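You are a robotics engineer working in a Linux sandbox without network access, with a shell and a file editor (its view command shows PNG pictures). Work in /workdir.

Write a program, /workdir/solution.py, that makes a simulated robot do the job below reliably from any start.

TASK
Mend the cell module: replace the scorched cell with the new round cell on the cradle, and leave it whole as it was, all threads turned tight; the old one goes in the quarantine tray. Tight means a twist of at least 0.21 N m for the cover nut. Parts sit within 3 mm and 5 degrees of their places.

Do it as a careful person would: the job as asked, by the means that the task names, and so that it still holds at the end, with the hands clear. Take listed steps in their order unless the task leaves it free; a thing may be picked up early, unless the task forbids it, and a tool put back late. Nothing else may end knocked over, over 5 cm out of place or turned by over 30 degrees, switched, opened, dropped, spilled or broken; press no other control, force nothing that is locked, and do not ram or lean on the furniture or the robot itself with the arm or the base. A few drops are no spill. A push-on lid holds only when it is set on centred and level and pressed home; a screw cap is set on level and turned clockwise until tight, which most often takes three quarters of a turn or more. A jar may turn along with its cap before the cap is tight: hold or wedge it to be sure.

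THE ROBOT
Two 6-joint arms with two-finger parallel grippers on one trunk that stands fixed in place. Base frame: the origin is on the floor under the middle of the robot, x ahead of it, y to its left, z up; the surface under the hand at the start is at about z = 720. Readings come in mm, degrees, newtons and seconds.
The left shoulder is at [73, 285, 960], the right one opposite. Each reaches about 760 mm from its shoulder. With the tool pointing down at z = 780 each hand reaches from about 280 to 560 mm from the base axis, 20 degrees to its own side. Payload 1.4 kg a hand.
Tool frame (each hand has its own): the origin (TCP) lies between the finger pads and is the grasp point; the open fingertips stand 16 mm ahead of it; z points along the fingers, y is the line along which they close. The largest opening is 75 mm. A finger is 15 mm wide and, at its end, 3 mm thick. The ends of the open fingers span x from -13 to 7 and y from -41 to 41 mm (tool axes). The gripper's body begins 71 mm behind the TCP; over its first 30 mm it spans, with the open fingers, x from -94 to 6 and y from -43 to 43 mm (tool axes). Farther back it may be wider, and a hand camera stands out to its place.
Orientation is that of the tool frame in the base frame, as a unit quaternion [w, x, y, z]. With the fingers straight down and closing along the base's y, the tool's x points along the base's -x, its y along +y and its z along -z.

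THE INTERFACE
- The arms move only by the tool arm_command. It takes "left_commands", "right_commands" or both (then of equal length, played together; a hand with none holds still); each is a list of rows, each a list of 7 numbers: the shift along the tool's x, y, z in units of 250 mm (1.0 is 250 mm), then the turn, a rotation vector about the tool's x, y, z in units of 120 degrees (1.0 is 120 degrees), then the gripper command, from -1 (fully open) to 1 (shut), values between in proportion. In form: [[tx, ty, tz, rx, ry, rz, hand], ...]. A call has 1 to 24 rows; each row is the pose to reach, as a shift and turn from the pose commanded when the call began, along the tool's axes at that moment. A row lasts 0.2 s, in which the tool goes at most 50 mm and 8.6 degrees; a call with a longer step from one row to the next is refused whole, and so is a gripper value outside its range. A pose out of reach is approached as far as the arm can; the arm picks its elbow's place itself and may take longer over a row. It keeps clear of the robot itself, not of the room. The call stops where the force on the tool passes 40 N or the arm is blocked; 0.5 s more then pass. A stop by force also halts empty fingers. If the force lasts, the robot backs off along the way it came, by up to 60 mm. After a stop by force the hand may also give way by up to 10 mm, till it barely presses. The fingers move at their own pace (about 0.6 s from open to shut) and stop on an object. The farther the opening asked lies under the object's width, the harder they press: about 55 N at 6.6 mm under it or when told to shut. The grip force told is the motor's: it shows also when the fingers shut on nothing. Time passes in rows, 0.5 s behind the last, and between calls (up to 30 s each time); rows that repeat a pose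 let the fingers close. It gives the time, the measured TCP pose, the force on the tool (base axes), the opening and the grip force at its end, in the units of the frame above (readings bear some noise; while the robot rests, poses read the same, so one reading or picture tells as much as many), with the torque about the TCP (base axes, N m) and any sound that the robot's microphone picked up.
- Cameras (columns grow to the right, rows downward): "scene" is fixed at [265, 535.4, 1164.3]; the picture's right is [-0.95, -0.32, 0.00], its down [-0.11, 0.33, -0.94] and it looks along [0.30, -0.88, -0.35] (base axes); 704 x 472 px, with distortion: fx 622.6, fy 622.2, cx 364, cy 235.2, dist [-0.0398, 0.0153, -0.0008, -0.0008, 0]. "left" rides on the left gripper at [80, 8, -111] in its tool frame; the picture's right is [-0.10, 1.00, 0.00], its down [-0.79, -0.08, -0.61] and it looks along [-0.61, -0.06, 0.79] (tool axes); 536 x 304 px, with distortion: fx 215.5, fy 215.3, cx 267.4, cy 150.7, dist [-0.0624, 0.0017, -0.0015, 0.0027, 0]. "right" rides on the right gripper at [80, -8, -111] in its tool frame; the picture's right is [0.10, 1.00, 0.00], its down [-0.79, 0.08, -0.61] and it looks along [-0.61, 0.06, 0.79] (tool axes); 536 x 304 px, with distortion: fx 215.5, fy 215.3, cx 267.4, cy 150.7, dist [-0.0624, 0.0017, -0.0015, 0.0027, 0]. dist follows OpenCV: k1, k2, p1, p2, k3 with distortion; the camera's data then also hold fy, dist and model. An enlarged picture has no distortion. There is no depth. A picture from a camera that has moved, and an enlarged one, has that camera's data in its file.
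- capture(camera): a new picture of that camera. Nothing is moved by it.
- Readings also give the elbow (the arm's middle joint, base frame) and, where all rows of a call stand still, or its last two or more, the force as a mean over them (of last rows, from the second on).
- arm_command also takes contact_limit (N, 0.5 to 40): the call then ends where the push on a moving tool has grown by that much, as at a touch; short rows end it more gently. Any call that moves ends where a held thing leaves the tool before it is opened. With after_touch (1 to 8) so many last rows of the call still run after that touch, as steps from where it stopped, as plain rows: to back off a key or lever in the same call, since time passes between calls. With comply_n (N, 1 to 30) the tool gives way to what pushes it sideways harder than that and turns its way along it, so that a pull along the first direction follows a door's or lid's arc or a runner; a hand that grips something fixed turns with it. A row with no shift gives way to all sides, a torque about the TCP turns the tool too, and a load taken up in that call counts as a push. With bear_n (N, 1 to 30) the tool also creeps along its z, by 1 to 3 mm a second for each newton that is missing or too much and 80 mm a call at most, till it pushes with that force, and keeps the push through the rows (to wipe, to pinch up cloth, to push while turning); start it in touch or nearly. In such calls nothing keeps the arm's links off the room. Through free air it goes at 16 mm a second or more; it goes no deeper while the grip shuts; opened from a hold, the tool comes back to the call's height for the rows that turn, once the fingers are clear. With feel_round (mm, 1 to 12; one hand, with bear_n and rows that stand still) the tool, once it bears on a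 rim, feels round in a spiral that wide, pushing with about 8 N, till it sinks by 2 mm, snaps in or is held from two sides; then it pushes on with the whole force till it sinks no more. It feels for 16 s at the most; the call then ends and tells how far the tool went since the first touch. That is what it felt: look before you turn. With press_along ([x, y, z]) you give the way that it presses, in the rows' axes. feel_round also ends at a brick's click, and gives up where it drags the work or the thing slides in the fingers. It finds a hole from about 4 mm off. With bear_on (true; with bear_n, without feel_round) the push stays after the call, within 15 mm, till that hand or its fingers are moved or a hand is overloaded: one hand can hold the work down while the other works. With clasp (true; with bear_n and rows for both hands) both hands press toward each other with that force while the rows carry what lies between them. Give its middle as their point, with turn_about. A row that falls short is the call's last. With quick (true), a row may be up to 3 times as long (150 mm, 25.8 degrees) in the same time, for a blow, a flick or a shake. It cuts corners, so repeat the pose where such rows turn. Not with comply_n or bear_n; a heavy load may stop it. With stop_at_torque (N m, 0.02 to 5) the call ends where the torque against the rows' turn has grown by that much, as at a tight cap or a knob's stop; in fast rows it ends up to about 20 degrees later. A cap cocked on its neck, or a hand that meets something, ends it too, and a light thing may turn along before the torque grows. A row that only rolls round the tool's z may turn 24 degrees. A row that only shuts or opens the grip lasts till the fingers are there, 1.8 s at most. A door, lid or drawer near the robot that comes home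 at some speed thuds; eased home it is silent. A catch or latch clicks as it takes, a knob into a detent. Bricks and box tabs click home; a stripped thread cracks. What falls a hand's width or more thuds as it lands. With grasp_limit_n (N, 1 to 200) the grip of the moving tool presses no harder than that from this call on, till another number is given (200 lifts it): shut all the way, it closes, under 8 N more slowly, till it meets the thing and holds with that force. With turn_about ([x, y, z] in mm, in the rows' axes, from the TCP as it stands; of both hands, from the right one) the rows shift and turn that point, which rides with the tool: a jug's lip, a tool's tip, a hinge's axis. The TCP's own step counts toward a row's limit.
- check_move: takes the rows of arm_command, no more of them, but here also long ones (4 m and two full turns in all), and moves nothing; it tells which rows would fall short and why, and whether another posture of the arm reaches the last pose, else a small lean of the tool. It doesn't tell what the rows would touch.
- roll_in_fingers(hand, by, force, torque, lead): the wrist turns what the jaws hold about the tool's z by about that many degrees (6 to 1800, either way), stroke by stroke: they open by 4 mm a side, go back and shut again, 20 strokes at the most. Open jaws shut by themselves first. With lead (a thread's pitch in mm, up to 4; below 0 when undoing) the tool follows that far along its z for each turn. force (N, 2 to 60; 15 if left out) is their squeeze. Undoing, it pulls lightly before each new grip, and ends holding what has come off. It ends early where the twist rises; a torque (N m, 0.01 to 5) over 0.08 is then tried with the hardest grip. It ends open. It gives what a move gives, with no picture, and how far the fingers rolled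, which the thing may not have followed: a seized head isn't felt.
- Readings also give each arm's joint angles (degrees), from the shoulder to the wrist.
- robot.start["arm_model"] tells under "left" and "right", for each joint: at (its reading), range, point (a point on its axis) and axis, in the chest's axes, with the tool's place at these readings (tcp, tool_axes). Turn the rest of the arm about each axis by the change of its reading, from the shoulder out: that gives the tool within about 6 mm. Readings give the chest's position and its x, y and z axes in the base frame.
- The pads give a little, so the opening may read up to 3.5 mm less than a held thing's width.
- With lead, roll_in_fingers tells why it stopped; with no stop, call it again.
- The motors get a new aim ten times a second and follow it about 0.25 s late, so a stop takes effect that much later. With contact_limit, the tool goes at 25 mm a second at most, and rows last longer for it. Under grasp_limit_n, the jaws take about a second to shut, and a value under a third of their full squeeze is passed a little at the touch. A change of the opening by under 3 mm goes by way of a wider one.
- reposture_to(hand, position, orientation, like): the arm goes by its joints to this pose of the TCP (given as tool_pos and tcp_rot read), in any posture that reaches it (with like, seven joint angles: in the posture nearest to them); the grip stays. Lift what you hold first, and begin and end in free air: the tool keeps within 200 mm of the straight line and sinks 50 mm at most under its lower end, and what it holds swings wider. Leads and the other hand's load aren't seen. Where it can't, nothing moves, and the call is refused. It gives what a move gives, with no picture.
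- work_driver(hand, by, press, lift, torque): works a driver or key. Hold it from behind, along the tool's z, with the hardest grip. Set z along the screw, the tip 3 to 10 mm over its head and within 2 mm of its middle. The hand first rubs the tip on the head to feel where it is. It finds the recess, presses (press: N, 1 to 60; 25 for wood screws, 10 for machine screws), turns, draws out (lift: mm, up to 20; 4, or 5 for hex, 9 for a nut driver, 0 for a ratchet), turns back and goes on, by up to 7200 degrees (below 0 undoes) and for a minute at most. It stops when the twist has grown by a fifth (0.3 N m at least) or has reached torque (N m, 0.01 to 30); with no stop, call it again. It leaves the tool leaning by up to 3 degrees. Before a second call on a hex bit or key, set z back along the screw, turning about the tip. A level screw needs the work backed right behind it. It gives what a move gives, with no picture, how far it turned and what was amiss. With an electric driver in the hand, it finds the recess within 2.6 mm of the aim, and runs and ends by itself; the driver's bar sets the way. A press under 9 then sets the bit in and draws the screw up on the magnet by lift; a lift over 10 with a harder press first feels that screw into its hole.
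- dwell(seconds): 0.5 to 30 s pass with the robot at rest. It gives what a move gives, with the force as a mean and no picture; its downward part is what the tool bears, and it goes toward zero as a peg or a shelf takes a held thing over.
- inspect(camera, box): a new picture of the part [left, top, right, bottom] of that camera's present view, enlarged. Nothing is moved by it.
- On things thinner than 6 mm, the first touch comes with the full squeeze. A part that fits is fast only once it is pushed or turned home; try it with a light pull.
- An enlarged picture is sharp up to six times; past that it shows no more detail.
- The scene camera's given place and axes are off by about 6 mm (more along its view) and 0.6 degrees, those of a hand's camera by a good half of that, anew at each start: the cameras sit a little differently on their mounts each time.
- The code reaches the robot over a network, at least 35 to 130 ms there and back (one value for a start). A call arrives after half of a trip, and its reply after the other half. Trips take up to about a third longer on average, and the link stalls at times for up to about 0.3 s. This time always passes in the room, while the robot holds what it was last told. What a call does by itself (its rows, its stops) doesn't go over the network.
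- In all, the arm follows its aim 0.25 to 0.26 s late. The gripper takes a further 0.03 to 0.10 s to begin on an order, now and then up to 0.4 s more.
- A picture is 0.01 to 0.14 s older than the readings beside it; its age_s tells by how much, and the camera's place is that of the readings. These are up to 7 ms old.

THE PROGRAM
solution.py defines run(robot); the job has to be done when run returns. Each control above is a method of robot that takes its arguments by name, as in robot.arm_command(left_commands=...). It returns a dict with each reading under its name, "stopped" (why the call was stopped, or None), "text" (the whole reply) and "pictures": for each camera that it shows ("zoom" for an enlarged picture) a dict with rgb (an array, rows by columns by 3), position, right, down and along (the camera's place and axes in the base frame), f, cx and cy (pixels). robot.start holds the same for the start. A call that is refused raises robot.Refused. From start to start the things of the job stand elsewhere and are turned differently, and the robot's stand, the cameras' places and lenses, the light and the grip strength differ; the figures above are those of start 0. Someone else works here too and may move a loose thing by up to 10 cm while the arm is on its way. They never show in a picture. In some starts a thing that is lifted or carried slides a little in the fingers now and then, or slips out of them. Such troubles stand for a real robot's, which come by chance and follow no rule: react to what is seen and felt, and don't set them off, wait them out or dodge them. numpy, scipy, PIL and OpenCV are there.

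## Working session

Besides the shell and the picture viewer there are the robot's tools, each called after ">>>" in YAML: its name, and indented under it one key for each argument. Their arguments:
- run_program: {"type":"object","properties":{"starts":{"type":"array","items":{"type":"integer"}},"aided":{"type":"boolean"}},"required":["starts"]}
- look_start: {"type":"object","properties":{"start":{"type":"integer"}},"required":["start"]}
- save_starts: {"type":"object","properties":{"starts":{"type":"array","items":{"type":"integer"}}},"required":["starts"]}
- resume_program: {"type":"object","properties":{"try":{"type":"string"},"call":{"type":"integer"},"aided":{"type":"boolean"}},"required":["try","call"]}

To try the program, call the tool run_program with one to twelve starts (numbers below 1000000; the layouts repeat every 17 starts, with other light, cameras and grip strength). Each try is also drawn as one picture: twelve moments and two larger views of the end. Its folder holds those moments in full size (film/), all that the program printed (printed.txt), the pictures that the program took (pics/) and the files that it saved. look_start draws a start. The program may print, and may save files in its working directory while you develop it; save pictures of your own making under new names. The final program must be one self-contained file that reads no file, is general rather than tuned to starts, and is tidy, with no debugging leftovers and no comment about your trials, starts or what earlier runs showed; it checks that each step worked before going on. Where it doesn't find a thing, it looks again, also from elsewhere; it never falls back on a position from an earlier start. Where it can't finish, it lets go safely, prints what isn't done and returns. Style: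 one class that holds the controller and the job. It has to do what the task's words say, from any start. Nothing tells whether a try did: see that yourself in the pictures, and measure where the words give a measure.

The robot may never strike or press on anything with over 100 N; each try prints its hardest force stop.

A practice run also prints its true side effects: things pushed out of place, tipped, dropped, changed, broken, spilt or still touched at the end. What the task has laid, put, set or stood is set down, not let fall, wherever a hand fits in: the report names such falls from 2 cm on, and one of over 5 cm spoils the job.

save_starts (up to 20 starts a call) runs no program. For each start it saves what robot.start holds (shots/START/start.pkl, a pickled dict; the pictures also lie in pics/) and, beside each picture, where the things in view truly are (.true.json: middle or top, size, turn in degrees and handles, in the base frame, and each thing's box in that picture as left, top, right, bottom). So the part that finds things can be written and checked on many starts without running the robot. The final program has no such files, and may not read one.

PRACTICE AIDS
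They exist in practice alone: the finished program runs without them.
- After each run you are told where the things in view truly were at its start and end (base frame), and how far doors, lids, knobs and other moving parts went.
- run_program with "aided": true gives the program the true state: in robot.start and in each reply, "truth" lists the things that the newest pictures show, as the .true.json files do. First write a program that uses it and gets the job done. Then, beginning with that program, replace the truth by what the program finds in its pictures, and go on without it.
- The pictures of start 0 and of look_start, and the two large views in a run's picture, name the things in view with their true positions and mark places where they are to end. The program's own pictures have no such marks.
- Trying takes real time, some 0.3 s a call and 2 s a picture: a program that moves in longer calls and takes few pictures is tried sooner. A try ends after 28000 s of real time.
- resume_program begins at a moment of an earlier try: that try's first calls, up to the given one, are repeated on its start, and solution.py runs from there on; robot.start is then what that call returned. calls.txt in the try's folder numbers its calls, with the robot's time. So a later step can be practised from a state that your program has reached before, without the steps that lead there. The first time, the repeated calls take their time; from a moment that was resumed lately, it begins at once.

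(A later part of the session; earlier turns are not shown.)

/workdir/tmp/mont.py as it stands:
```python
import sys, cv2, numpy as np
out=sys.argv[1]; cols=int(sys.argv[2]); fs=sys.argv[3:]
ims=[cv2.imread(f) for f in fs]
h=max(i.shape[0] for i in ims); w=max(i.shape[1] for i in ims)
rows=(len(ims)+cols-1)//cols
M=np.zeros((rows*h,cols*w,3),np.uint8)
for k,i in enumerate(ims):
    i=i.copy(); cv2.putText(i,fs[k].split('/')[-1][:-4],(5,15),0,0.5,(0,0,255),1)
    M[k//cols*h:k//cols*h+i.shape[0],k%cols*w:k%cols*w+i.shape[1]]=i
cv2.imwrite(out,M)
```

```bash
cd /workdir && awk '$2>760 && $2<960' runs/061_start86/calls.txt | awk '{printf "%s:%s:%s ", $1,$2,substr($4,1,4)}'; echo; ls runs/061_start86/pics | grep png | tr '\n' ' ' | cut -c1-2500; cat src/60_control.py
```

```text
291:760.9:arm_ 292:762.2:arm_ 293:763.2:arm_ 294:764.8:arm_ 295:766.4:arm_ 296:768.5:arm_ 297:768.6:insp 298:770.7:arm_ 299:776.2:arm_ 300:777.6:arm_ 301:777.6:insp 302:779.0:arm_ 303:780.0:arm_ 304:781.0:arm_ 305:782.8:arm_ 306:783.8:arm_ 307:784.9:arm_ 308:786.1:arm_ 309:787.4:arm_ 310:788.5:arm_ 311:788.6:insp 312:794.3:arm_ 313:795.3:arm_ 314:795.4:insp 315:797.2:arm_ 316:798.5:arm_ 317:799.9:arm_ 318:800.9:arm_ 319:802.1:arm_ 320:803.6:arm_ 321:805.8:arm_ 322:805.9:insp 323:807.8:arm_ 324:813.3:arm_ 325:817.9:arm_ 326:817.9:insp 327:819.3:arm_ 328:820.3:arm_ 329:821.3:arm_ 330:822.4:arm_ 331:823.3:arm_ 332:824.3:arm_ 333:825.3:arm_ 334:827.1:arm_ 335:828.1:arm_ 336:829.3:arm_ 337:830.5:arm_ 338:831.6:arm_ 339:833.2:arm_ 340:833.3:insp 341:837.0:arm_ 342:837.7:repo 343:838.7:arm_ 344:839.5:repo 345:841.1:arm_ 346:841.5:capt 347:841.6:insp 348:844.6:arm_ 349:844.7:insp 350:846.7:arm_ 351:852.2:arm_ 352:853.9:arm_ 353:854.0:insp 354:855.2:arm_ 355:856.2:arm_ 356:858.1:arm_ 357:859.1:arm_ 358:860.1:arm_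 359:861.3:arm_ 360:862.6:arm_ 361:864.0:arm_ 362:865.4:arm_ 363:865.5:insp 364:871.0:arm_ 365:875.1:arm_ 366:875.2:insp 367:875.3:insp 368:878.1:arm_ 369:878.1:insp 370:884.5:arm_ 371:884.5:insp 372:889.8:arm_ 373:890.8:arm_ 374:891.7:arm_ 375:892.7:arm_ 376:893.7:arm_ 377:894.7:arm_ 378:896.0:arm_ 379:897.4:arm_ 380:898.4:arm_ 381:899.6:arm_ 382:901.1:arm_ 383:902.1:arm_ 384:903.7:arm_ 385:905.2:arm_ 386:907.4:arm_ 387:907.5:insp 388:907.7:insp 389:909.8:arm_ 390:915.4:arm_ 391:918.9:arm_ 392:919.0:insp 393:920.4:arm_ 394:921.5:arm_ 395:922.5:arm_ 396:924.3:arm_ 397:925.2:arm_ 398:926.4:arm_ 399:927.4:arm_ 400:928.6:arm_ 401:929.7:arm_ 402:930.9:arm_ 403:932.1:arm_ 404:932.1:insp 405:935.0:arm_ 406:935.1:insp 407:935.4:insp 408:940.4:arm_ 409:946.3:arm_ 410:946.4:insp 411:953.6:arm_ 412:955.2:arm_ 413:955.2:insp 
000_left.png 000_right.png 000_scene.png 004_zoom.png 007_zoom.png 008_left.png 009_zoom.png 010_zoom.png 013_left.png 014_zoom.png 016_left.png 017_zoom.png 020_left.png 021_zoom.png 023_left.png 024_zoom.png 027_right.png 028_zoom.png 030_right.png 031_zoom.png 034_right.png 035_zoom.png 038_right.png 039_zoom.png 042_zoom.png 045_zoom.png 048_zoom.png 052_zoom.png 055_zoom.png 058_zoom.png 064_zoom.png 067_zoom.png 070_zoom.png 074_zoom.png 078_zoom.png 082_zoom.png 087_zoom.png 165_zoom.png 173_zoom.png 175_zoom.png 177_zoom.png 179_zoom.png 187_zoom.png 190_zoom.png 257_zoom.png 262_zoom.png 268_zoom.png 270_zoom.png 273_zoom.png 275_zoom.png 285_zoom.png 289_zoom.png 301_zoom.png 303_zoom.png 312_zoom.png 314_zoom.png 317_zoom.png 330_zoom.png 332_zoom.png 333_zoom.png 342_zoom.png 346_zoom.png 357_zoom.png 360_zoom.png 368_zoom.png 372_zoom.png 387_zoom.png 393_right.png 394_zoom.png 396_zoom.png 400_zoom.png 411_zoom.png 414_zoom.png 415_zoom.png 417_zoom.png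 419_zoom.png 435_zoom.png 436_zoom.png 441_zoom.png 453_zoom.png 455_zoom.png 456_zoom.png 459_zoom.png 462_zoom.png 480_zoom.png 481_zoom.png 485_zoom.png 493_zoom.png 495_zoom.png 497_zoom.png 499_zoom.png 503_zoom.png 522_zoom.png 592_zoom.png 605_zoom.png 615_zoom.png 617_zoom.png 619_zoom.png 621_zoom.png 627_zoom.png 651_zoom.png 660_zoom.png 668_zoom.png 679_zoom.png 691_zoom.png 701_zoom.png 709_zoom.png 724_zoom.png 758_zoom.png 766_zoom.png 778_zoom.png 780_zoom.png 783_zoom.png 788_zoom.png 799_zoom.png 812_zoom.png 813_zoom.png 814_zoom.png 815_zoom.png 818_zoom.png 820_zoom.png 


class CellModuleRepair:
    """Drives the two arms by their joints, keeps a map of the things on the table, and does the job."""

    def __init__(self, robot):
        self.robot = robot
        self.things, self.stands, self.drag, self.failed = {}, [], {}, []
        self.random, self.reason, self.pocket = np.random.default_rng(0), None, None
        self.arms = [self.make_arm(name, side) for name, side in (("left", 1), ("right", -1))]
        self.read(robot.start)
        for arm in self.arms:
            arm.aim = arm.joints.copy()
            arm.lens = make_view(robot.start["pictures"][arm.name])
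            arm.mount = arm.finger_mount = arm.given_mount = inv(arm.read_pose) @ arm.lens.pose

    def make_arm(self, name, side):
        start = self.robot.start
        points = np.array(start["arm_model"][name]["point"]) + start["chest position"]
        return SimpleNamespace(name=name, side=side, root=np.r_[points[0, :2], points[1, 2]], joints=None,
                               play=np.zeros(6), lag=FRICTION_LAG.copy(),
                               opening=OPENING, held=None, terms=USUAL_ERRORS, sightings=[])

    # ------------------------------------------------------------ readings and motion

    def read(self, reply):
        for arm in self.arms:
            if f"{arm.name}_tool_pos" in reply:
                joints = np.delete(np.array(reply[f"{arm.name}_joint angles"], float), 2)
                if arm.joints is not None:
                    arm.play = np.clip(arm.play + (joints - arm.joints) / PLAY, -1, 1)
                arm.joints = joints
                arm.read_pose = frame(forward(arm, joints)[:3, :3], reply[f"{arm.name}_tool_pos"])
                arm.gap, arm.moment = reply[f"{arm.name}_finger_gap"], np.array(reply[f"{arm.name}_moment"], float)
        return reply

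    def call(self, control, **arguments):
        return self.read(getattr(self.robot, control)(**arguments))

    @staticmethod
    def correction(arm, joints, play, terms=None):
        """What takes a pose as it is read to where it truly is."""
        return forward(arm, joints + joint_errors(arm, joints, play, terms)) @ inv(forward(arm, joints))

    def tool(self, arm):
        """The true pose of the tool."""
        return self.correction(arm, arm.joints, arm.play) @ arm.read_pose

    def send(self, arm, aims, opening=None, **options):
        """Set the fingers, then give the motors these aims, a row each or more; False if it was stopped."""
        last, stride = forward(arm, arm.aim), 3 if options.get("quick") else 1
        poses = [] if opening is None else [last]
        arm.opening = arm.opening if opening is None else float(np.clip(opening, 0, OPENING))
        for pose in forward(arm, np.array(aims)):
            length, angle = apart(last, pose)
            count = int(np.ceil(max(length / 45, angle / 7.8, 1e-6) / stride))
            poses += [blend(last, pose, (step + 1) / count) for step in range(count)]
            last = pose
        for first in range(0, len(poses), 24):
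            start = inv(forward(arm, arm.aim))
            rows = [np.r_[untwist(start @ pose) / np.repeat([250, 120], 3), 1 - 2 * arm.opening / OPENING].tolist()
                    for pose in poses[first:first + 24]]
            reply = self.call("arm_command", **{f"{arm.name}_commands": rows}, **options)
            if reply["stopped"] or "out of reach" in reply["text"]:
                arm.aim, self.reason = arm.joints.copy(), reply["stopped"] or "out of reach"
                return False
            arm.aim = inverse(arm, poses[first:first + 24][-1])
        return True

    @staticmethod
    def lead(arm, joints, way):
        """How far the aims must lie from the joints to bear what is held and to move each joint its way."""
        load = np.r_[0, np.abs(gravity_load(arm, joints)), 0, 0]
        lead = way * (np.where(way > 0, arm.lag[0], arm.lag[1]) + LOAD_LAG * load)
        if arm.held:
            heights = forward(arm, joints + np.vstack([np.zeros(6), 0.1 * np.eye(6)]))[:, 2, 3]
            lead += np.degrees(kind_of(arm.held.name).weight * (heights[1:] - heights[0]) / np.radians(100) / STIFFNESS)
        return lead

    def follow(self, arm, path, opening=None, free=False, **options):
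        """Follow a path of joint readings; if it runs through free air, learn the joints' friction from how it ends."""
        aims, trail = [], arm.joints.copy()
        for joints in path:
            trail = np.clip(trail, joints - 0.15, joints + 0.15)
            aims.append(joints + self.lead(arm, joints, (joints - trail) / 0.15))
        aims += aims[-1:] * (3 if options.get("quick") else 1)
        recent = path[-1] - (path[-4] if len(path) > 3 else arm.joints)
        if not self.send(arm, np.clip(aims, JOINT_LOW + (0, 0, 3, 0, 0, 0), JOINT_HIGH), opening, **options):
            return False
        if free:
            short = np.clip(path[-1] - arm.joints, -0.5, 0.5)
            arm.lag += 0.15 * np.array([short * (recent > 0.4), -short * (recent < -0.4)])
            arm.lag = np.clip(arm.lag, FRICTION_LAG - 0.4, FRICTION_LAG + 0.4)
        return True

    def grip(self, arm, opening):
        self.send(arm, [arm.aim], opening)

    def anchor(self, arm):
        """Make the motors' aim known by naming the present pose as the one to reach."""
        pose = forward(arm, arm.joints)
        aim = arm.joints.copy()
        try:
            self.call("reposture_to", hand=arm.name, position=pose[:3, 3].tolist(), like=np.insert(aim, 2, 0).tolist(),
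                      orientation=np.roll(Rotation.from_matrix(pose[:3, :3]).as_quat(), 1).tolist())
            arm.aim = aim
        except self.robot.Refused:
            pass

    # ------------------------------------------------------------ cameras

    def hand_view(self, arm, view):
        """Add the true place of the camera, and what its hand hides, to a picture just taken."""
        arm.read_pose = view.pose @ inv(arm.given_mount)
        view.hand, view.read_pose, view.joints, view.play = arm.name, arm.read_pose, arm.joints, arm.play
        view.pose, view.hulls = self.camera(arm, view), self.hulls(arm)
        return view

    def camera(self, arm, view, values=None):
        """The true pose of a hand's camera when it took a picture."""
        terms, mount = (arm.terms, arm.mount) if values is None else values
        return self.correction(arm, view.joints, view.play, terms) @ view.read_pose @ mount

    def enlarge(self, camera, lens, pixels):
        """An enlarged picture of the part of a camera's view that holds these pixels."""
        low, high = np.clip(pixels.min(0), 0, lens.size), np.clip(pixels.max(0), 0, lens.size)
        half = lens.size / 2 * np.clip(((high - low) / lens.size).max(), 1 / 6, 1)
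        middle = np.clip((low + high) / 2, half, lens.size - half)
        box = np.round(np.r_[middle - half, middle + half]).astype(int).tolist()
        return make_view(self.call("inspect", camera=camera, box=box)["pictures"]["zoom"])

    def snap(self, arm, points=None, border=8.0):
        """A picture from a hand's camera: the whole view, or enlarged on these points."""
        if points is None:
            return self.hand_view(arm, make_view(self.call("capture", camera=arm.name)["pictures"][arm.name]))
        seen = carry(inv(self.tool(arm) @ arm.mount), points)
        pixels = project(arm.lens, np.vstack([seen + border * way for way in (X, -X, Y, -Y)]))
        pixels = pixels[pixels[:, 0] > -1e4] if (pixels[:, 0] > -1e4).any() else np.array([(0, 0), arm.lens.size])
        return self.hand_view(arm, self.enlarge(arm.name, arm.lens, pixels))

    def find_mount(self, arm):
        """Measure where the camera sits on the hand from its picture of the fingers."""
        shape = finger_outline(arm.gap)
        view = self.snap(arm, carry(self.tool(arm), np.vstack([rows[:, :3] for rows, _ in shape.marks])))
        view.hulls = []
        fits = [fit_edges(view, shape, self.tool(arm) @ shift(*offset), (4, 4, 4, 0.02, 0.02, 0.02), 6)
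                for offset in np.vstack([np.zeros(3), 4 * np.eye(3), -4 * np.eye(3)])]
        fit = max(fits, key=lambda fit: fit.count)
        if fit.support > 0.8:
            arm.mount = arm.finger_mount = inv(fit.pose) @ view.pose
        return fit.support > 0.8

    def calibrate(self):
        """Fit the arms' joint errors and camera mounts, and the places where the module stood, to its sightings."""
        pivot = shift(z=80)
        usual = np.r_[USUAL_ERRORS, np.zeros(6)]
        doubt = np.r_[[2.0] * 6, 0.06, 0.08, 0.5, 0.02 + 0.4 * PLAY, [0.5] * 3, [0.35] * 3]

        def unpack(values):
            errors = [(own[:15], twist(own[15:]) @ arm.finger_mount) for arm, own in zip(self.arms, values[:42].reshape(2, -1))]
            return errors, [level(*place) for place in values[42:].reshape(-1, 3)]

        def misses(values):
            errors, places = unpack(values)
            parts = [(values[:42] - np.tile(usual, 2)) / np.tile(doubt, 2)]
            for arm, own in zip(self.arms, errors):
                parts += [untwist(inv(places[stand] @ pivot) @ self.camera(arm, view, own) @ seen @ pivot) / noise
                          for view, seen, noise, stand in arm.sightings]
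            return np.concatenate(parts)

        start = np.r_[usual, usual, np.ravel([(*pose[:2, 3], heading(pose[:3, 0])) for pose in self.stands])]
        errors, self.stands = unpack(least_squares(misses, start, loss="soft_l1", f_scale=2.0, ftol=1e-4).x)
        for arm, own in zip(self.arms, errors):
            arm.terms, arm.mount = own
        self.things["module"].pose = self.stands[-1]
```

```bash
cd /workdir && P=runs/061_start86/pics; python3 tmp/mont.py tmp/m86.png 3 $P/372_zoom.png $P/387_zoom.png $P/393_right.png $P/394_zoom.png $P/396_zoom.png $P/400_zoom.png; cat src/72_line.py src/75_nuts.py
```

```text
    # ------------------------------------------------------------ lining a held part up with the module

    def take_post(self, arm, known, size):
        """Bring the other arm's camera to where it adds most to what is known of the held part's place."""
        other, name, pose = self.other(arm), arm.held.name, self.tool(arm) @ arm.held.grasp
        look, screens = kind_of(name).look, self.screens(name, other.name)
        posts = self.viewpoints(other, carry(pose, corners(look)), 5000, 70, 380, 14)
        posts = posts[self.room(other, posts) > 40]
        eyes, best = (forward(other, posts) @ other.mount)[:, :3, 3], []
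        weights = sight_weight(eyes - carry(pose, foot_of(name, pose)), size)
        for index in np.argsort(level_doubt(known + weights))[:80]:
            points = carry(pose, edges(look, carry(inv(pose), eyes[index]))[::3, :3])
            share = unscreened(points, eyes[index], screens).mean()
            if share > 0.45:
                best.append((level_doubt(known + share ** 2 * weights[index]), index))
        for _, index in sorted(best)[:5]:
            with suppress(Trouble):
                self.travel(other, posts[index])
                return True
        return False

    def compare(self, arm, viewer):
        """The held part's pose in the module's axes, and the ray to it, from one picture of both; or None."""
        name, module = arm.held.name, self.things["module"].pose
        kind, pose = kind_of(name), self.tool(arm) @ arm.held.grasp
        foot = carry(pose, foot_of(name, pose))
        around = foot + [(x, y, z) for x in (-45, 45) for y in (-45, 45) for z in (-30, 0)]
        setting = around if name in ROUND else carry(module, corners(BASE))
        view = self.snap(viewer, np.vstack([carry(pose, corners(kind.look)), setting]))
        offsets = np.vstack([np.zeros(3), 5 * np.eye(3), -5 * np.eye(3)])

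        def best(name, shape, guess, spread, pivot):
            screens = self.screens(name, viewer.name)
            return max((fit_edges(view, shape, shift(*offset) @ guess, spread, 3, screens, carry(inv(guess), pivot))
                        for offset in offsets), key=merit)

        base = best("module", self.look_of("module"), module, (4, 4, 4, 0.1, 0.1, 2), foot)
        part = best(name, kind.look, pose, (4, 4, 4, 0.5, 0.5, 0.01 if name in ROUND else 1), foot)
        if min(base.support, part.support) < 0.6 or base.count < 40 or part.count < 15:
            return None
        return inv(base.pose) @ part.pose, foot - view.pose[:3, 3]

    def line_up(self, arm, seat, mouth, scatter=0.0):
        """Bring the held part just over the mouth of its seat, by pictures from several sides; returns the seat's true pose."""
        name, grasp, module = arm.held.name, arm.held.grasp, self.things["module"].pose
        foot, size = foot_of(name, seat), 27.0 if name in NUTS else 55.0
        self.move(arm, shift(z=mouth + 10) @ module @ seat @ inv(grasp), 6)
        known, pull, turns = np.diag([0.1, 0.1, 0.3]), np.zeros(3), []
        for look in range(name not in ROUND, 4):
            if look and (level_doubt(known) < 0.65 or not self.take_post(arm, known, size)):
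                break
            seen = self.compare(arm, self.other(arm) if look else arm)
            if seen is not None:
                measured, believed = (pose @ shift(*foot) for pose in (module @ seen[0], self.tool(arm) @ grasp))
                weight = sight_weight(seen[1], size)
                known, pull = known + weight, pull + weight @ (measured - believed)[:3, 3]
                turns.append(angles(measured[:3, :3] @ believed[:3, :3].T))
        self.park(self.other(arm))
        rotation = turn(np.mean(turns, 0)) if name not in ROUND and turns else np.eye(3)
        believed = self.tool(arm) @ grasp @ shift(*foot)
        measured = frame(rotation @ believed[:3, :3], believed[:3, 3] + np.linalg.solve(known, pull))
        pose = shift(*scatter * unit(self.random.normal(size=3) * (1, 1, 0))) @ believed @ inv(measured) @ module @ seat
        self.move(arm, shift(z=mouth + 4) @ pose @ inv(grasp), 4)
        self.settle(arm, shift(z=mouth + 3) @ pose @ inv(grasp), carry(grasp, foot), tilt=0.5 if name in PLATES else 0.9)
        return pose

    # ------------------------------------------------------------ the nuts

    def headings(self, arm, name, foot, grasp):
        """The longest run of headings at which a hand fits to a nut with the elbow well bent, and the elbow's angles."""
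        yaws = heading(foot - arm.root) + np.arange(-110, 111, 5.0)
        tools = np.array([frame(turn(Z * yaw), foot + 2 * Z) for yaw in yaws]) @ grasp.pose
        elbow = np.nan_to_num(solve(arm, shift(z=20) @ tools)[:, 2])
        good = (self.ease(arm, name, tools, grasp.opening, 20)[0] > 4) & (elbow > 39)
        run = max(np.split(np.arange(len(yaws)), np.flatnonzero(~good)), key=len)[1:]
        return yaws[run], elbow[run]

    def strokes(self, name):
        """The work on a nut: the arm and the lean that give the longest strokes, and how far the nut has risen."""
        foot, choices = carry(self.things["module"].pose, (NUTS[name], 0, LID_TOP)), []
        for arm in self.arms:
            for lean in (8, 13, 18, 24, 30, 36, 42, 48):
                yaws, elbow = self.headings(arm, name, foot, nut_grasp(lean))
                if len(yaws) > 8:
                    choices.append((np.ptp(yaws) - 1.5 * lean + 3 * min(52, elbow.max()), arm, nut_grasp(lean), yaws.mean()))
        if not choices:
            raise Trouble(f"no arm can turn the {name}")
        _, arm, grasp, yaw = max(choices, key=lambda choice: choice[0])
        rise = self.things[name].pose[2, 3] - LID_TOP if name in self.fitted() else THREAD
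        return SimpleNamespace(name=name, arm=arm, grasp=grasp, foot=foot, rise=rise, yaw=yaw)

    def find_stud(self, work):
        """See where the stud leaves the lid; set the strokes' ends and the last heading that is far from stretched."""
        work.foot = carry(self.module_seen(work.arm), (NUTS[work.name], 0, LID_TOP))
        yaws, elbow = self.headings(work.arm, work.name, work.foot, work.grasp)
        if len(yaws) < 6:
            raise Trouble(f"there is no room to turn the {work.name}")
        work.low, work.high, work.easy = yaws[0], yaws[-1], yaws[elbow > min(54, elbow.max() - 2)][-1]

    @staticmethod
    def nut_tool(work, above=0.0, yaw=None):
        """The tool's pose at a nut on its stud."""
        return frame(turn(Z * (work.yaw if yaw is None else yaw)), work.foot + Z * (work.rise + above)) @ work.grasp.pose

    def sweep(self, work, yaw, opening=None, above=0.0, step=19.0):
        """Swing the hand about the stud to a heading: with the fingers opened, or else turning the nut.

        It goes slower where the arm's big joints have to move much, since they would rock the module.
        """
        climb, shares = 0.0 if opening else PITCH * (yaw - work.yaw) / 360, np.linspace(0, 1, 60)

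        def joints(shares):
            return solve(work.arm, np.array([self.nut_tool(work, above + share * climb, work.yaw + share * (yaw - work.yaw))
                                             for share in shares]))

        moves = np.abs(np.diff(joints(shares)[:, :5], axis=0)).max(1)
        if not np.isfinite(moves).all():
            raise Trouble(f"the hand cannot follow the {work.name}")
        rows = np.r_[0, np.cumsum(np.maximum(moves / (8.0 if opening else 3.5), abs(yaw - work.yaw) / 59 / step) + 1e-6)]
        count = int(rows[-1]) + 1
        shares = np.interp(np.r_[0.3, np.arange(1, count), count - 0.3, count] / count, rows / rows[-1], shares)
        if not self.follow(work.arm, joints(shares), opening, quick=step > 8):
            raise Trouble(f"the hand was stopped at the {work.name}: {self.reason}")
        work.yaw, work.rise = yaw, work.rise + climb
        if work.name in self.fitted():
            self.things[work.name].pose[2, 3] = LID_TOP + work.rise

    def come_to_nut(self, work):
        """Bring the open fingers round a nut on its stud."""
        self.grip(work.arm, work.grasp.opening + 4)
        self.go(work.arm, solve(work.arm, self.nut_tool(work, 30)))
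        self.find_stud(work)
        self.move(work.arm, self.nut_tool(work))

    def regrip(self, work, end):
        """Open, swing back to the "low" or "high" end of the strokes and close on the nut again."""
        arm = work.arm
        if norm((self.tool(arm) - self.nut_tool(work))[:2, 3]) > 3:
            self.let_go(arm, work.grasp.opening)
            self.find_stud(work)
            self.move(arm, self.nut_tool(work))
        self.sweep(work, getattr(work, end), work.grasp.opening)
        if not self.settle(arm, self.nut_tool(work), across=1.8, depth=2.5, tilt=2.5, tries=4):
            self.anchor(arm)
            self.find_stud(work)
            self.move(arm, self.nut_tool(work))
            self.settle(arm, self.nut_tool(work), across=1.8, depth=2.5, tilt=2.5, tries=4)
        self.close(arm, work.name, work.grasp)

    def leave_nut(self, work):
        self.let_go(work.arm, work.grasp.opening + 4)
        self.move(work.arm, self.nut_tool(work, 22))

    def comes_off(self, work):
        """Pull lightly at the gripped nut; True if the hand parts from the module, which may be lifted along."""
        arm, start = work.arm, self.tool(work.arm)

        def height():
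            seen = self.examine(arm, "module")
            return self.tool(arm)[2, 3] - (work.foot if seen is None else carry(seen, (NUTS[work.name], 0, LID_TOP)))[2]

        before, pull = height(), min(19.0, 12.5 + 12 * max(0.0, work.rise - THREAD))
        for more in (0, 5, 10):
            self.move(arm, shift(z=pull + more) @ start)
            gain = height() - before if self.tool(arm)[2, 3] - start[2, 3] > 3.3 else 0.0
            if gain > 7:
                return True
            if gain < 2.2:
                break
        self.move(arm, start, 5)
        return False

    def stand_up(self, name):
        """See to it that a loose nut stands upright on the table; let go a little short of a quarter turn, it drops flat."""
        for _ in range(5):
            pose = self.where(name)
            if pose[2, 2] > 0.9 and pose[2, 3] < TABLE + 10:
                return
            self.lay_aside(name, righting_grasps(), (90, 104) if pose[2, 2] < -0.7 else (0, 14))
        raise Trouble(f"the {name} cannot be stood up")

    def remove_nut(self, name):
        if name in self.fitted():
            work = self.strokes(name)
            self.come_to_nut(work)
            while True:
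                if work.rise > 2 * THREAD:
                    raise Trouble(f"the {name} does not come off")
                self.regrip(work, "low")
                grasp = inv(self.tool(work.arm)) @ self.nut_tool(work) @ inv(work.grasp.pose)
                self.sweep(work, work.high)
                if work.rise > THREAD - 0.3 and self.comes_off(work):
                    break
            self.hold(work.arm, name, work.grasp, self.tool(work.arm) @ grasp)
            self.move(work.arm, self.nut_tool(work, 20))
            self.check_hold(work.arm)
            self.put_aside(work.arm)
        self.stand_up(name)

    def start_nut(self, work):
        """Fetch a nut, set it on its stud and turn it till its thread has caught."""
        arm, grasp, middle = work.arm, work.grasp, work.yaw
        self.fetch(work.name, lambda: [(frame(None, work.foot + Z * THREAD), 0.0)], [grasp] + nut_grasps(), last=(arm, grasp))
        for attempt in range(5):
            work.yaw, work.rise, work.grasp = middle, THREAD, grasp
            self.go(arm, solve(arm, self.nut_tool(work, 22)))
            self.find_stud(work)
            work.yaw = work.easy
            self.go(arm, solve(arm, self.nut_tool(work, 22)))
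            self.check_hold(arm)
            tool = inv(arm.held.grasp)
            work.grasp = grasp._replace(pose=spin(-Z * heading(-tool[:3, 0])) @ tool)
            seat = inv(self.things["module"].pose) @ self.nut_tool(work) @ arm.held.grasp
            work.foot = self.line_up(arm, seat, STUD_TOP - LID_TOP - THREAD, 0.4 * attempt * (attempt > 1))[:3, 3] - Z * THREAD
            for above in (0, -7):
                self.move(arm, self.nut_tool(work, above), 2)
            self.sweep(work, work.low, above=-8, step=7)
            if not self.comes_off(work):
                arm.held, work.grasp = None, grasp
                stud = NUTS[work.name]
                return self.note(work.name, shift(stud, 0, LID_TOP + work.rise), "module", nut_on_stud(stud))
        raise Trouble(f"the {work.name} does not catch on its stud")

    def fit_nut(self, name):
        """Run a nut down till it is about to bear: tightened alone, it would lever the lid up.

        One that is on its stud but may not have caught is taken off first.
        """
        if name not in self.fitted() or self.things[name].pose[2, 3] >= LID_TOP + THREAD:
            self.remove_nut(name)
        work, clear = self.strokes(name), 0.5 if set(NUTS) - {name} < set(self.fitted()) else 0.15
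        if name in self.fitted():
            self.come_to_nut(work)
        else:
            self.start_nut(work)
        while work.rise > clear + 0.03:
            self.regrip(work, "high")
            self.sweep(work, max(work.low, work.high - 360 * (work.rise - clear) / PITCH))
            self.drag.setdefault(name, []).append(work.arm.moment[2])
        self.leave_nut(work)

    def turns_along(self, work, start):
        """Whether the module has turned away from this pose with the nut."""
        seen = self.examine(work.arm, "module")
        return seen is not None and wrap(heading(start[:3, 0]) - heading(seen[:3, 0])) > 4

    def tighten(self, name, torque):
        """Turn a nut in small steps till it resists with this torque over what it took to run it down."""
        work, drag = self.strokes(name), np.clip(np.median(self.drag.get(name, 0)), WRIST_FRICTION, 0.3)
        self.come_to_nut(work)
        while work.rise > -2.5:
            self.regrip(work, "high")
            felt, looked, start = [0.0], work.yaw, self.things["module"].pose
            while work.yaw > work.low + 2:
                step = 2.5 if len(felt) < 4 else np.clip(100 * (torque - felt[-1]), 3, 20)
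                self.sweep(work, max(work.low, work.yaw - step), above=-5, step=4)
                felt.append(work.arm.moment[2] - drag)
                if min(felt[-2:]) > torque or felt[-1] > torque + 0.12:
                    return self.leave_nut(work)
                if felt[-1] > 0.7 * TIGHT and looked - work.yaw > 15:
                    looked = work.yaw
                    if self.turns_along(work, start):
                        self.leave_nut(work)
                        if max(felt) > TIGHT:
                            return
                        raise Trouble(f"the module turns along before the {name} is tight")
            self.let_go(work.arm, work.grasp.opening)
        raise Trouble(f"the {name} does not get tight")
```

View /workdir/tmp/m86.png

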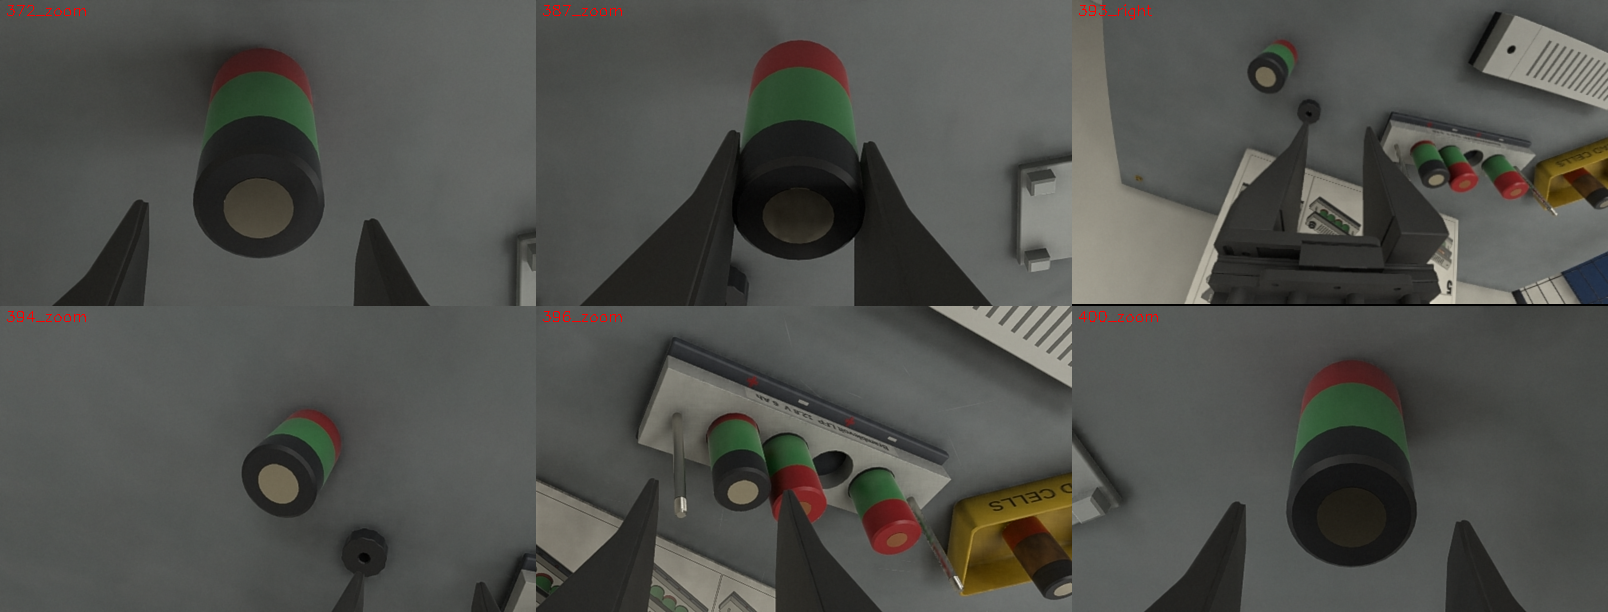

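```bash
cd /workdir && cat src/00_head.py src/10_geom.py src/20_shapes.py src/30_parts.py src/40_kin.py src/99_run.py
```

```text
"""Replace the scorched cell of the cell module with the new one from the cradle."""
from collections import namedtuple
from contextlib import suppress
from types import SimpleNamespace

import cv2
import numpy as np
from scipy.optimize import least_squares
from scipy.spatial.transform import Rotation

X, Y, Z = np.eye(3)
Trouble = RuntimeError


# ---------------------------------------------------------------- rigid motions (mm, degrees)

def turn(vector):
    """Rotation matrix of a rotation vector in degrees."""
    return cv2.Rodrigues(np.radians(np.asarray(vector, float)))[0]


def angles(rotation):
    """Rotation vector in degrees of a rotation matrix."""
    return np.degrees(Rotation.from_matrix(rotation).as_rotvec())


def frame(rotation=None, place=(0, 0, 0)):
    pose = np.eye(4)
    if rotation is not None:
        pose[:3, :3] = rotation
    pose[:3, 3] = place
    return pose


def shift(x=0.0, y=0.0, z=0.0):
    return frame(None, (x, y, z))


def spin(vector):
    return frame(turn(vector))


def twist(six):
    """Pose from a shift and a rotation vector."""
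    return frame(turn(six[3:]), six[:3])


def untwist(pose):
    return np.r_[pose[:3, 3], angles(pose[:3, :3])]


def inv(pose):
    return np.linalg.inv(pose)


def carry(pose, points):
    """Points moved by a pose, or by each of a stack of poses."""
    place = pose[..., :3, 3]
    moved = np.asarray(points, float) @ np.swapaxes(pose[..., :3, :3], -1, -2)
    return moved + (place[..., None, :] if moved.ndim > place.ndim else place)


def blend(first, second, share):
    """The pose that lies a share of the way from one pose to another."""
    rotation = first[:3, :3] @ turn(share * angles(first[:3, :3].T @ second[:3, :3]))
    return frame(rotation, first[:3, 3] + share * (second[:3, 3] - first[:3, 3]))


def apart(first, second):
    """Distance and angle between two poses."""
    six = untwist(inv(first) @ second)
    return norm(six[:3]), norm(six[3:])


def unit(vector):
    vector = np.asarray(vector, float)
    return vector / np.maximum(np.linalg.norm(vector, axis=-1, keepdims=True), 1e-9)


def norm(vector):
    return float(np.linalg.norm(vector))


def heading(vector):
    return float(np.degrees(np.arctan2(vector[1], vector[0])))


def wrap(degrees):
    return (degrees + 180.0) % 360.0 - 180.0


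def between(first, second):
    """Angle between two directions."""
    return float(np.degrees(np.arccos(np.clip(unit(first) @ unit(second), -1, 1))))


# ---------------------------------------------------------------- shapes and their edges

# How the inner side of an edge differs in colour from its outer side.
LIGHT = np.array([1.0, 1.0, 1.0]) / 3
DARK = -LIGHT
RED = np.array([0.7, -0.7, 0.0])
YELLOW = np.array([0.5, 0.3, -0.8])
COPPER = np.array([0.7, 0.0, -0.7])
ANY = np.zeros(3)

# Solids without a colour hide and obstruct, but their outline is not looked for.
Box = namedtuple("Box", "low high colour", defaults=[None])
Drum = namedtuple("Drum", "x y radius bottom top colour ends", defaults=[None, (True, True)])
# A mark is a set of edge samples on a surface, with the way that the surface faces.
Shape = namedtuple("Shape", "solids marks", defaults=[()])


def join(*shapes):
    return Shape([solid for shape in shapes for solid in shape.solids],
                 [mark for shape in shapes for mark in shape.marks])


def edge_rows(points, tangents, inward, colour):
    """Edge samples: place, direction, the way to the inner side and its colour."""
    return np.hstack([np.broadcast_to(part, points.shape) for part in (points, tangents, inward, colour)])


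def line_rows(start, end, inward, colour, pitch=4.0):
    start, end = np.asarray(start, float), np.asarray(end, float)
    count = max(1, int(norm(end - start) / pitch))
    share = (np.arange(count)[:, None] + 0.5) / count
    return edge_rows(start + share * (end - start), unit(end - start), inward, colour)


def ring(centre, radius, pitch=2.0):
    """Points, outward directions and tangents of a level circle."""
    angle = np.linspace(0, 2 * np.pi, max(16, int(2 * np.pi * radius / pitch)), endpoint=False)
    out = np.c_[np.cos(angle), np.sin(angle), 0 * angle]
    return np.asarray(centre, float) + radius * out, out, np.cross(Z, out)


def disc_mark(centre, radius, colour, facing=Z):
    points, out, along = ring(centre, radius, 1.5)
    return edge_rows(points, along, -out, colour), facing


def band_mark(centre, radius, colour_above):
    points, out, along = ring(centre, radius)
    return edge_rows(points, along, Z, colour_above), out


def box_outline(box, eye):
    rows, ends = [], np.array([box.low, box.high], float)
    seen = np.array([eye < ends[0], eye > ends[1]])
    for side, axis in np.argwhere(seen):
        for end, other in np.argwhere(~seen):
            if other != axis:
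                line = ends.copy()
                line[:, axis], line[:, other] = ends[side, axis], ends[end, other]
                rows.append(line_rows(*line, np.eye(3)[other] * (1 - 2 * end), box.colour))
    return rows


def drum_outline(drum, eye):
    rows, axis = [], np.array([drum.x, drum.y, 0.0])
    toward = (eye - axis) * (1, 1, 0)
    if norm(toward) > drum.radius:
        for sign in (1, -1):
            out = turn(Z * sign * np.degrees(np.arccos(drum.radius / norm(toward)))) @ unit(toward)
            foot = axis + drum.radius * out
            rows.append(line_rows(foot + Z * drum.bottom, foot + Z * drum.top, -out, drum.colour, 2.0))
    for wanted, height, up in zip(drum.ends, (drum.bottom, drum.top), (-1, 1)):
        if wanted:
            points, out, along = ring(axis + Z * height, drum.radius)
            wall_seen = ((eye - points) * out).sum(1) > 0
            if up * (eye[2] - height) > 0:
                rows.append(edge_rows(points, along, -out, drum.colour)[~wall_seen])
            else:
                rows.append(edge_rows(points, along, -up * Z, drum.colour)[wall_seen])
    return rows


def hidden(shape, eye, points, margin):
    """Which points the shape, grown by the margin, hides from the eye."""
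    way = points - eye
    way[np.abs(way) < 1e-9] = 1e-9
    result = np.zeros(points.shape[:-1], bool)
    for solid in shape.solids:
        if isinstance(solid, Box):
            first = (np.subtract(solid.low, margin) - eye) / way
            second = (np.add(solid.high, margin) - eye) / way
            near, far = np.minimum(first, second).max(-1), np.maximum(first, second).min(-1)
        else:
            start = eye[:2] - (solid.x, solid.y)
            square = (way[..., :2] ** 2).sum(-1)
            middle = -(way[..., :2] @ start) / square
            half = np.sqrt(np.maximum(middle ** 2 - (start @ start - (solid.radius + margin) ** 2) / square, 0))
            first, second = ((height - eye[2]) / way[..., 2] for height in (solid.bottom - margin, solid.top + margin))
            near = np.maximum(middle - half, np.minimum(first, second))
            far = np.minimum(middle + half, np.maximum(first, second))
        result |= (near < far) & (far > 0) & (near < 1)
    return result


def distance(shape, points):
    """Distance of points from the shape, below zero inside it."""
    result = np.full(points.shape[:-1], np.inf)
    for solid in shape.solids:
        if isinstance(solid, Box):
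            outside = np.maximum(solid.low - points, points - solid.high)
        else:
            outside = np.stack([np.hypot(points[..., 0] - solid.x, points[..., 1] - solid.y) - solid.radius,
                                np.maximum(solid.bottom - points[..., 2], points[..., 2] - solid.top)], -1)
        result = np.minimum(result, np.linalg.norm(np.maximum(outside, 0), axis=-1) + np.minimum(outside.max(-1), 0))
    return result


def edges(shape, eye):
    """The edge samples of the shape that the eye sees."""
    rows = [part for solid in shape.solids if solid.colour is not None
            for part in (box_outline if isinstance(solid, Box) else drum_outline)(solid, eye)]
    rows += [part[(unit(eye - part[:, :3]) * facing).sum(1) > 0.2] for part, facing in shape.marks]
    rows = np.vstack(rows + [np.zeros((0, 12))])
    return rows[~hidden(shape, eye, rows[:, :3] + unit(eye - rows[:, :3]) * 1.5, -0.2)]


def corners(shape):
    """Corners of boxes round the shape's solids."""
    spans = [(solid.low, solid.high) if isinstance(solid, Box) else
             ((solid.x - solid.radius, solid.y - solid.radius, solid.bottom),
              (solid.x + solid.radius, solid.y + solid.radius, solid.top)) for solid in shape.solids]
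    return np.array([(x, y, z) for span in spans for x in np.array(span)[:, 0] for y in np.array(span)[:, 1]
                     for z in np.array(span)[:, 2]], float)


# ---------------------------------------------------------------- the parts

TABLE = 720.0
TRUNK = Shape([Box((-200, -400, 0), (165, 400, 900))])

# The module's parts share one frame: its origin lies on the table under the middle, x runs along the row of cells.
STUDS = (-94.0, 94.0)
POCKETS = (-56.25, -18.75, 18.75, 56.25)
POCKET_FLOOR, POCKET_RIM, LID_BOTTOM, COMB_TOP, LID_TOP, STUD_TOP = 10.0, 26.0, 72.0, 84.0, 104.0, 112.0
BASE = Shape([Box((-110, -27, POCKET_FLOOR), (110, 27, POCKET_RIM), LIGHT), Box((-110, -36, 2), (110, 36, POCKET_FLOOR), DARK),
              Box((-100, -27, 0), (100, 27, 2))] + [Drum(x, 0, 3, POCKET_RIM, STUD_TOP) for x in STUDS])
SLOT_PITCH = 10.0
SLOTS = [(line_rows(start, end, inward, DARK, 8), Z) for x in np.arange(-6, 7) * SLOT_PITCH for side in (1, -1)
         for start, end, inward in (((x + 1.6 * side, -17, 104.2), (x + 1.6 * side, 17, 104.2), -side * X),
                                    ((x - 1, 18 * side, 104.2), (x + 1, 18 * side, 104.2), -side * Y))]
COVER = Shape([Box((-110, -27, COMB_TOP), (110, 27, LID_TOP), LIGHT)], SLOTS)
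COMB = Shape([Box((-110, -27, LID_BOTTOM), (110, 27, COMB_TOP), ANY)],
             [disc_mark((x, 0, COMB_TOP), 7.7, DARK) for x in POCKETS] + [disc_mark((x, 0, COMB_TOP), 3.7, DARK) for x in STUDS]
             + [(line_rows((7 * end, 13 * side, COMB_TOP), (69 * end, 13 * side, COMB_TOP), -side * Y, COPPER), Z)
                for end in (1, -1) for side in (1, -1)])
# The lid is the cover on the comb, with the two bridges between them; they are handled as one unless they come apart.
LID = join(COVER, Shape([COMB.solids[0]._replace(colour=DARK)]))
BRIDGES = {"left bridge": -37.5, "right bridge": 37.5}
BRIDGE_PINS = np.array([(-18.75, 0, 80.5), (18.75, 0, 80.5)])

# A nut's origin is the middle of its foot.
NUT_HEIGHT, PITCH, THREAD = 18.0, 1.0, 6.0
TIGHT = 0.21
NUT = Shape([Drum(0, 0, 13.65, 5, NUT_HEIGHT, ANY), Drum(0, 0, 7.9, 0, 5, ANY, (True, False))],
            [disc_mark((0, 0, NUT_HEIGHT), 3.6, DARK), disc_mark((0, 0, 0), 3, DARK, -Z), disc_mark((0, 0, 0), 7.9, ANY, -Z)])

# A cell's origin is its middle, z points to its red end.
CELL = Shape([Drum(0, 0, 15.9, -33.8, 33.8, ANY), Drum(0, 0, 6, -35, 35)],
             [band_mark((0, 0, 13), 16, RED), band_mark((0, 0, -17), 16, LIGHT),
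              disc_mark((0, 0, -35), 8.5, ANY, -Z), disc_mark((0, 0, 35), 6.5, ANY)])
CRADLE_AXIS = 21.0
CRADLE = Shape([Box((-30, -26, 0), (30, 26, 5))]
               + [Box((x - 4, y - 5, 5), (x + 4, y + 5, 12.5)) for x in (-22, 22) for y in (-18, 18)])

TRAY_FLOOR = 4.0
TRAY_OUTLINE = Shape([Box((-65, -50, 0), (65, 50, 35), YELLOW)])
TRAY = Shape([Box((-65, -50, 0), (65, 50, TRAY_FLOOR))] + [Box((x - 2, -50, 0), (x + 2, 50, 35)) for x in (-63, 63)]
             + [Box((-65, y - 2, 0), (65, y + 2, 35)) for y in (-48, 48)])

# The instruction board's origin is the middle of its lower edge; z runs up its face, which leans back.
BOARD_LEAN = 29.0
BOARD_FACE = Shape([Box((-210, 0, 0), (210, 2, 297), LIGHT)])
BOARD = Shape([Box((-213, -3, -60), (213, 120, 300))])


def cell_in_pocket(x, red_up):
    """The part of a seated cell that stands out of its pocket."""
    return Shape([Drum(x, 0, 15.9, POCKET_RIM, 78.8, ANY, (False, True))],
                 [disc_mark((x, 0, 80), 6.5 if red_up else 8.5, ANY)])


def pocket_rim(x):
    return Shape([], [disc_mark((x, 0, POCKET_RIM), 16.75, DARK)])


def bridge_at(x, colours=(None, None)):
    """A bridge in the comb: the top of its plate, its handle and its pins."""
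    return Shape([Box((x - 30.5, -11, 87.6), (x + 30.5, 11, 88), colours[0]),
                  Box((x - 12.7, -6.5, 88), (x + 12.7, 6.5, 100.2), colours[1]),
                  *(Drum(x + along, 0, 8.5, foot, 87.6) for along, _, foot in BRIDGE_PINS)])


def nut_on_stud(x, rise=0.0):
    return Shape([Drum(x, 0, 13.65, LID_TOP + rise + 5, LID_TOP + rise + NUT_HEIGHT)])


BRIDGE = bridge_at(0, (COPPER, ANY))
LOADED_COMB = join(COMB, *map(bridge_at, BRIDGES.values()))
WHOLE = join(BASE, LID, *(cell_in_pocket(x, True) for x in POCKETS), *map(nut_on_stud, STUDS))


# ---------------------------------------------------------------- the arms and hands

JOINT_LOW = np.array([-148, -88, 14, -88, 2, -118.0])
JOINT_HIGH = np.array([173, 118, 175, 88, 178, 118.0])
UPPER_ARM, FOREARM, FOREARM_BEND = 264.0, float(np.hypot(245, 60)), heading((245, 60))
# How far each joint trails its aim by friction, either way and per N m of load, and how far its link trails the motor by play.
FRICTION_LAG = np.array([[0.42, 0.25, 0.7, 0.5, 0.6, 0.65], [0.42, 0.2, 1.0, 0.5, 0.6, 0.65]])
LOAD_LAG = np.array([0, 0.1, 0, 0.55, 0, 0])
PLAY = np.array([0.24, 0.05, 0.03, 0.03, 0.11, 0.09])
LEAST_STEP = np.array([0.2, 0.25, 0.12, 0.06, 0.06, 0.1])
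STIFFNESS = np.array([75, 75, 75, 10, 10, 10.0])
USUAL_ERRORS = np.r_[np.zeros(6), 0.05, 0.05, 0.4, PLAY]
WRIST_FRICTION = 0.12
OPENING = 75.0


def hinge(axis, degrees, then):
    """A stack of poses: a turn about one axis, then a shift."""
    first, second = (axis + 1) % 3, (axis + 2) % 3
    pose = np.tile(np.eye(4), np.shape(degrees) + (1, 1))
    cos, sin = np.cos(np.radians(degrees)), np.sin(np.radians(degrees))
    pose[..., first, first], pose[..., first, second] = cos, -sin
    pose[..., second, first], pose[..., second, second] = sin, cos
    return pose @ shift(*then)


def links(arm, joints):
    """Frames at the shoulder, elbow, wrist, the hand's root and the tool, for one set of joint angles or many."""
    angle = np.moveaxis(np.asarray(joints, float), -1, 0)
    shoulder = shift(*arm.root) @ hinge(2, -arm.side * angle[0], (20, 0, 0))
    elbow = shoulder @ hinge(1, angle[1], (0, 0, UPPER_ARM))
    wrist = elbow @ hinge(1, angle[2] - 90, (245, 0, 60))
    hand = wrist @ hinge(1, angle[3] - 90, (0, 0, -74))
    tool = hand @ hinge(0, arm.side * (angle[4] - 90), (0, 0, 0)) @ hinge(2, arm.side * angle[5], (-44, 0, -166.3))
    return shoulder, elbow, wrist, hand, tool @ np.diag([-1.0, 1, -1, 1])


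def forward(arm, joints):
    return links(arm, joints)[-1]


def inverse(arm, pose):
    """Joint angles for one tool pose or many; nan where it is out of reach."""
    x, z = pose[..., :3, 0], pose[..., :3, 2]
    hand = pose[..., :3, 3] - 166.3 * z - 44 * x - arm.root
    out = unit(hand * (1, 1, 0))
    side = np.cross(Z, out)
    pitch = np.arctan2((z * out).sum(-1), -z[..., 2])
    lower = np.sin(pitch)[..., None] * out - np.cos(pitch)[..., None] * Z
    wrist = hand - 74 * lower
    reach, height = (wrist * out).sum(-1) - 20, wrist[..., 2]
    with np.errstate(invalid="ignore"):
        bend = np.arccos((reach ** 2 + height ** 2 - UPPER_ARM ** 2 - FOREARM ** 2) / (2 * UPPER_ARM * FOREARM))
    lift = np.arctan2(reach, height) - np.arctan2(FOREARM * np.sin(bend), UPPER_ARM + FOREARM * np.cos(bend))
    elbow = bend + np.radians(FOREARM_BEND)
    back = np.cross(side, lower)
    roll = np.arctan2((np.cross(back, x) * z).sum(-1), (back * x).sum(-1))
    swing = np.arcsin(np.clip((z * side).sum(-1), -1, 1))
    return np.degrees(np.stack([-arm.side * np.arctan2(out[..., 1], out[..., 0]), lift, elbow,
                                np.pi - pitch - lift - elbow, np.pi / 2 + arm.side * swing, -arm.side * roll], -1))


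def leeway(joints):
    """Degrees to the nearest joint limit, the stretched elbow counting as a limit; below zero if out of reach."""
    room = np.minimum(joints - JOINT_LOW, JOINT_HIGH - joints) - (0, 0, 10, 0, 0, 0)
    return np.nan_to_num(room.min(-1), nan=-99.0)


def spare_reach(joints):
    """The leeway as about the millimetres that the tool could go on, which are few once the elbow is nearly stretched."""
    return np.minimum(1.2 * leeway(joints), ((np.nan_to_num(joints[..., 2]) - JOINT_LOW[2]) ** 2 - 100) / 70)


def gravity_load(arm, joints):
    """Rough torque of the arm's own weight on the shoulder, elbow and wrist (N m)."""
    shoulder, elbow, wrist, _, tool = links(arm, joints)
    weights = ((elbow[..., :3, 3], 15.0), (wrist[..., :3, 3], 10.0), (carry(tool, (-44, 0, -130)), 10.0))
    return np.stack([sum(weight * ((place - joint[..., :3, 3]) * shoulder[..., :3, 0]).sum(-1)
                         for place, weight in weights[first:]) / 1000
                     for first, joint in enumerate((shoulder, elbow, wrist))], -1)


def joint_errors(arm, joints, play=0.0, terms=None):
    """How far the links stand from the read joint angles: zero errors, sag under weight, and play."""
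    terms = arm.terms if terms is None else terms
    sag = np.zeros(np.shape(joints))
    sag[..., 1:4] = terms[6:9] * gravity_load(arm, np.nan_to_num(joints))
    return terms[:6] + sag - play * terms[9:15]


def solve(arm, pose):
    """The joint readings at which the tool truly has this pose."""
    joints = inverse(arm, pose)
    return joints - joint_errors(arm, joints - arm.terms[:6])


def pointing_down(place, yaw, lean=0.0):
    """A tool pose with the camera behind the fingers as seen along yaw, and the fingers leaning that way."""
    return frame(turn(yaw * Z) @ turn(-lean * Y) @ np.diag([-1.0, 1, -1]), place)


def finger_outline(gap):
    """The edges of the two fingers that the hand's camera sees against the background."""
    lines = (((5.6, 3.5, 13.6), (5.6, 7.67, -9.2), -Y), ((5.5, 8.75, -12.6), (5.5, 17.5, -32.7), -Y),
             ((3.7, 0.2, 16.2), (-4.8, 0.2, 16.3), Y), ((-8.26, 0.22, 13.8), (-17.7, 0.22, 3.8), Y),
             ((5.7, 0.8, 15.6), (5.7, 2.4, 15.6), -Z))
    return Shape([], [(line_rows((start + Y * gap / 2) * mirror, (end + Y * gap / 2) * mirror, inward * mirror, ANY, 1.0),
                       unit(X - Z)) for start, end, inward in lines for mirror in ((1, 1, 1), (1, -1, 1))])


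def hand_hulls(gap):
    """Corners of convex pieces that together cover the hand as its camera sees it."""
    tip = [(6.5, -1, 17.5), (6.5, 4.5, 17.5), (-6, -1, 17.5), (-6, 4.5, 17.5), (6.5, 9.5, -11), (6.5, -1, -11),
           (-36, -1, -9), (-36, 9.5, -9)]
    root = tip[4:] + [(x, y, z) for x in (6.5, -98) for y in (-1, 29) for z in (-51, -71)]
    body = [(x, y, z) for x in (7, -96) for y in (-48, 48) for z in (-60, -105)]
    return [(np.array(part) + Y * gap / 2) * (1, side, 1) for part in (tip, root) for side in (1, -1)] + [np.array(body)]


def hand_shape(gap):
    """Boxes in the tool's axes that cover the hand as another camera sees it."""
    steps = ((-8, 17, 4), (-18, 11, 6), (-27, 2, 8), (-38, -7, 12), (-60, -16, 19), (-98, -36, 28))
    fingers = [Box((back, low, -71), (6, low + thick, tip))
               for back, tip, thick in steps for low in (gap / 2, -gap / 2 - thick)]
    body, camera = Box((-96, -46, -105), (7, 46, -66)), Box((0, -20, -137), (103, 20, -103))
    return Shape(fingers + [body, camera, Drum(-44, 0, 36, -240, -100)])


def hand_balls(gap):
    """Balls (x, y, z, radius) in the tool's axes that fill the fingers, the hand and its camera."""
    finger = [(x, 1.7, 14.6, 1.7) for x in (4, 0, -4)] + [(x, 2.3, 8, 2.3) for x in (3.3, -4, -11)]
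    finger += [(x, 3, 0, 3) for x in (2.6, -8, -19)] + [(x, 4.2, -11, 4.2) for x in (1.5, -10, -21, -32)]
    finger += [(x, 7, -25, 7) for x in (-1, -15, -30, -45)] + [(x, 9, -40, 9) for x in (-3, -20, -40, -60)]
    finger += [(x, 11, -60, 11) for x in (-5, -25, -45, -65, -86)]
    finger = np.array(finger) + (0, gap / 2, 0, 0)
    body = [(x, y, -79, 15) for x in (-8, -32, -56, -81) for y in (-30, 0, 30)] + [(-84, 0, -103, 14)]
    body += [(-44, 0, z, 31) for z in (-110, -140, -170, -200)]
    camera = [(x, 0, -124, 10) for x in (0, 20, 40, 60)] + [(86, y, -120, 17) for y in (-7, 7)]
    return np.vstack([finger, finger * (1, -1, 1, 1), body, camera])


def arm_balls(arm, joints):
    """Centres and radii of balls that fill the forearm and the wrist."""
    wrist, hand = links(arm, joints)[2:4]
    forearm = carry(wrist, [(-share * 245, 0, -share ** 3 * 60) for share in np.linspace(0, 1, 6)])
    motor = carry(hand, [(45, 0, 0), (45, 0, 40)])
    return np.concatenate([forearm, motor], -2), np.array([46.0] * 6 + [40.0] * 2)


def run(robot):
    CellModuleRepair(robot).work()
```

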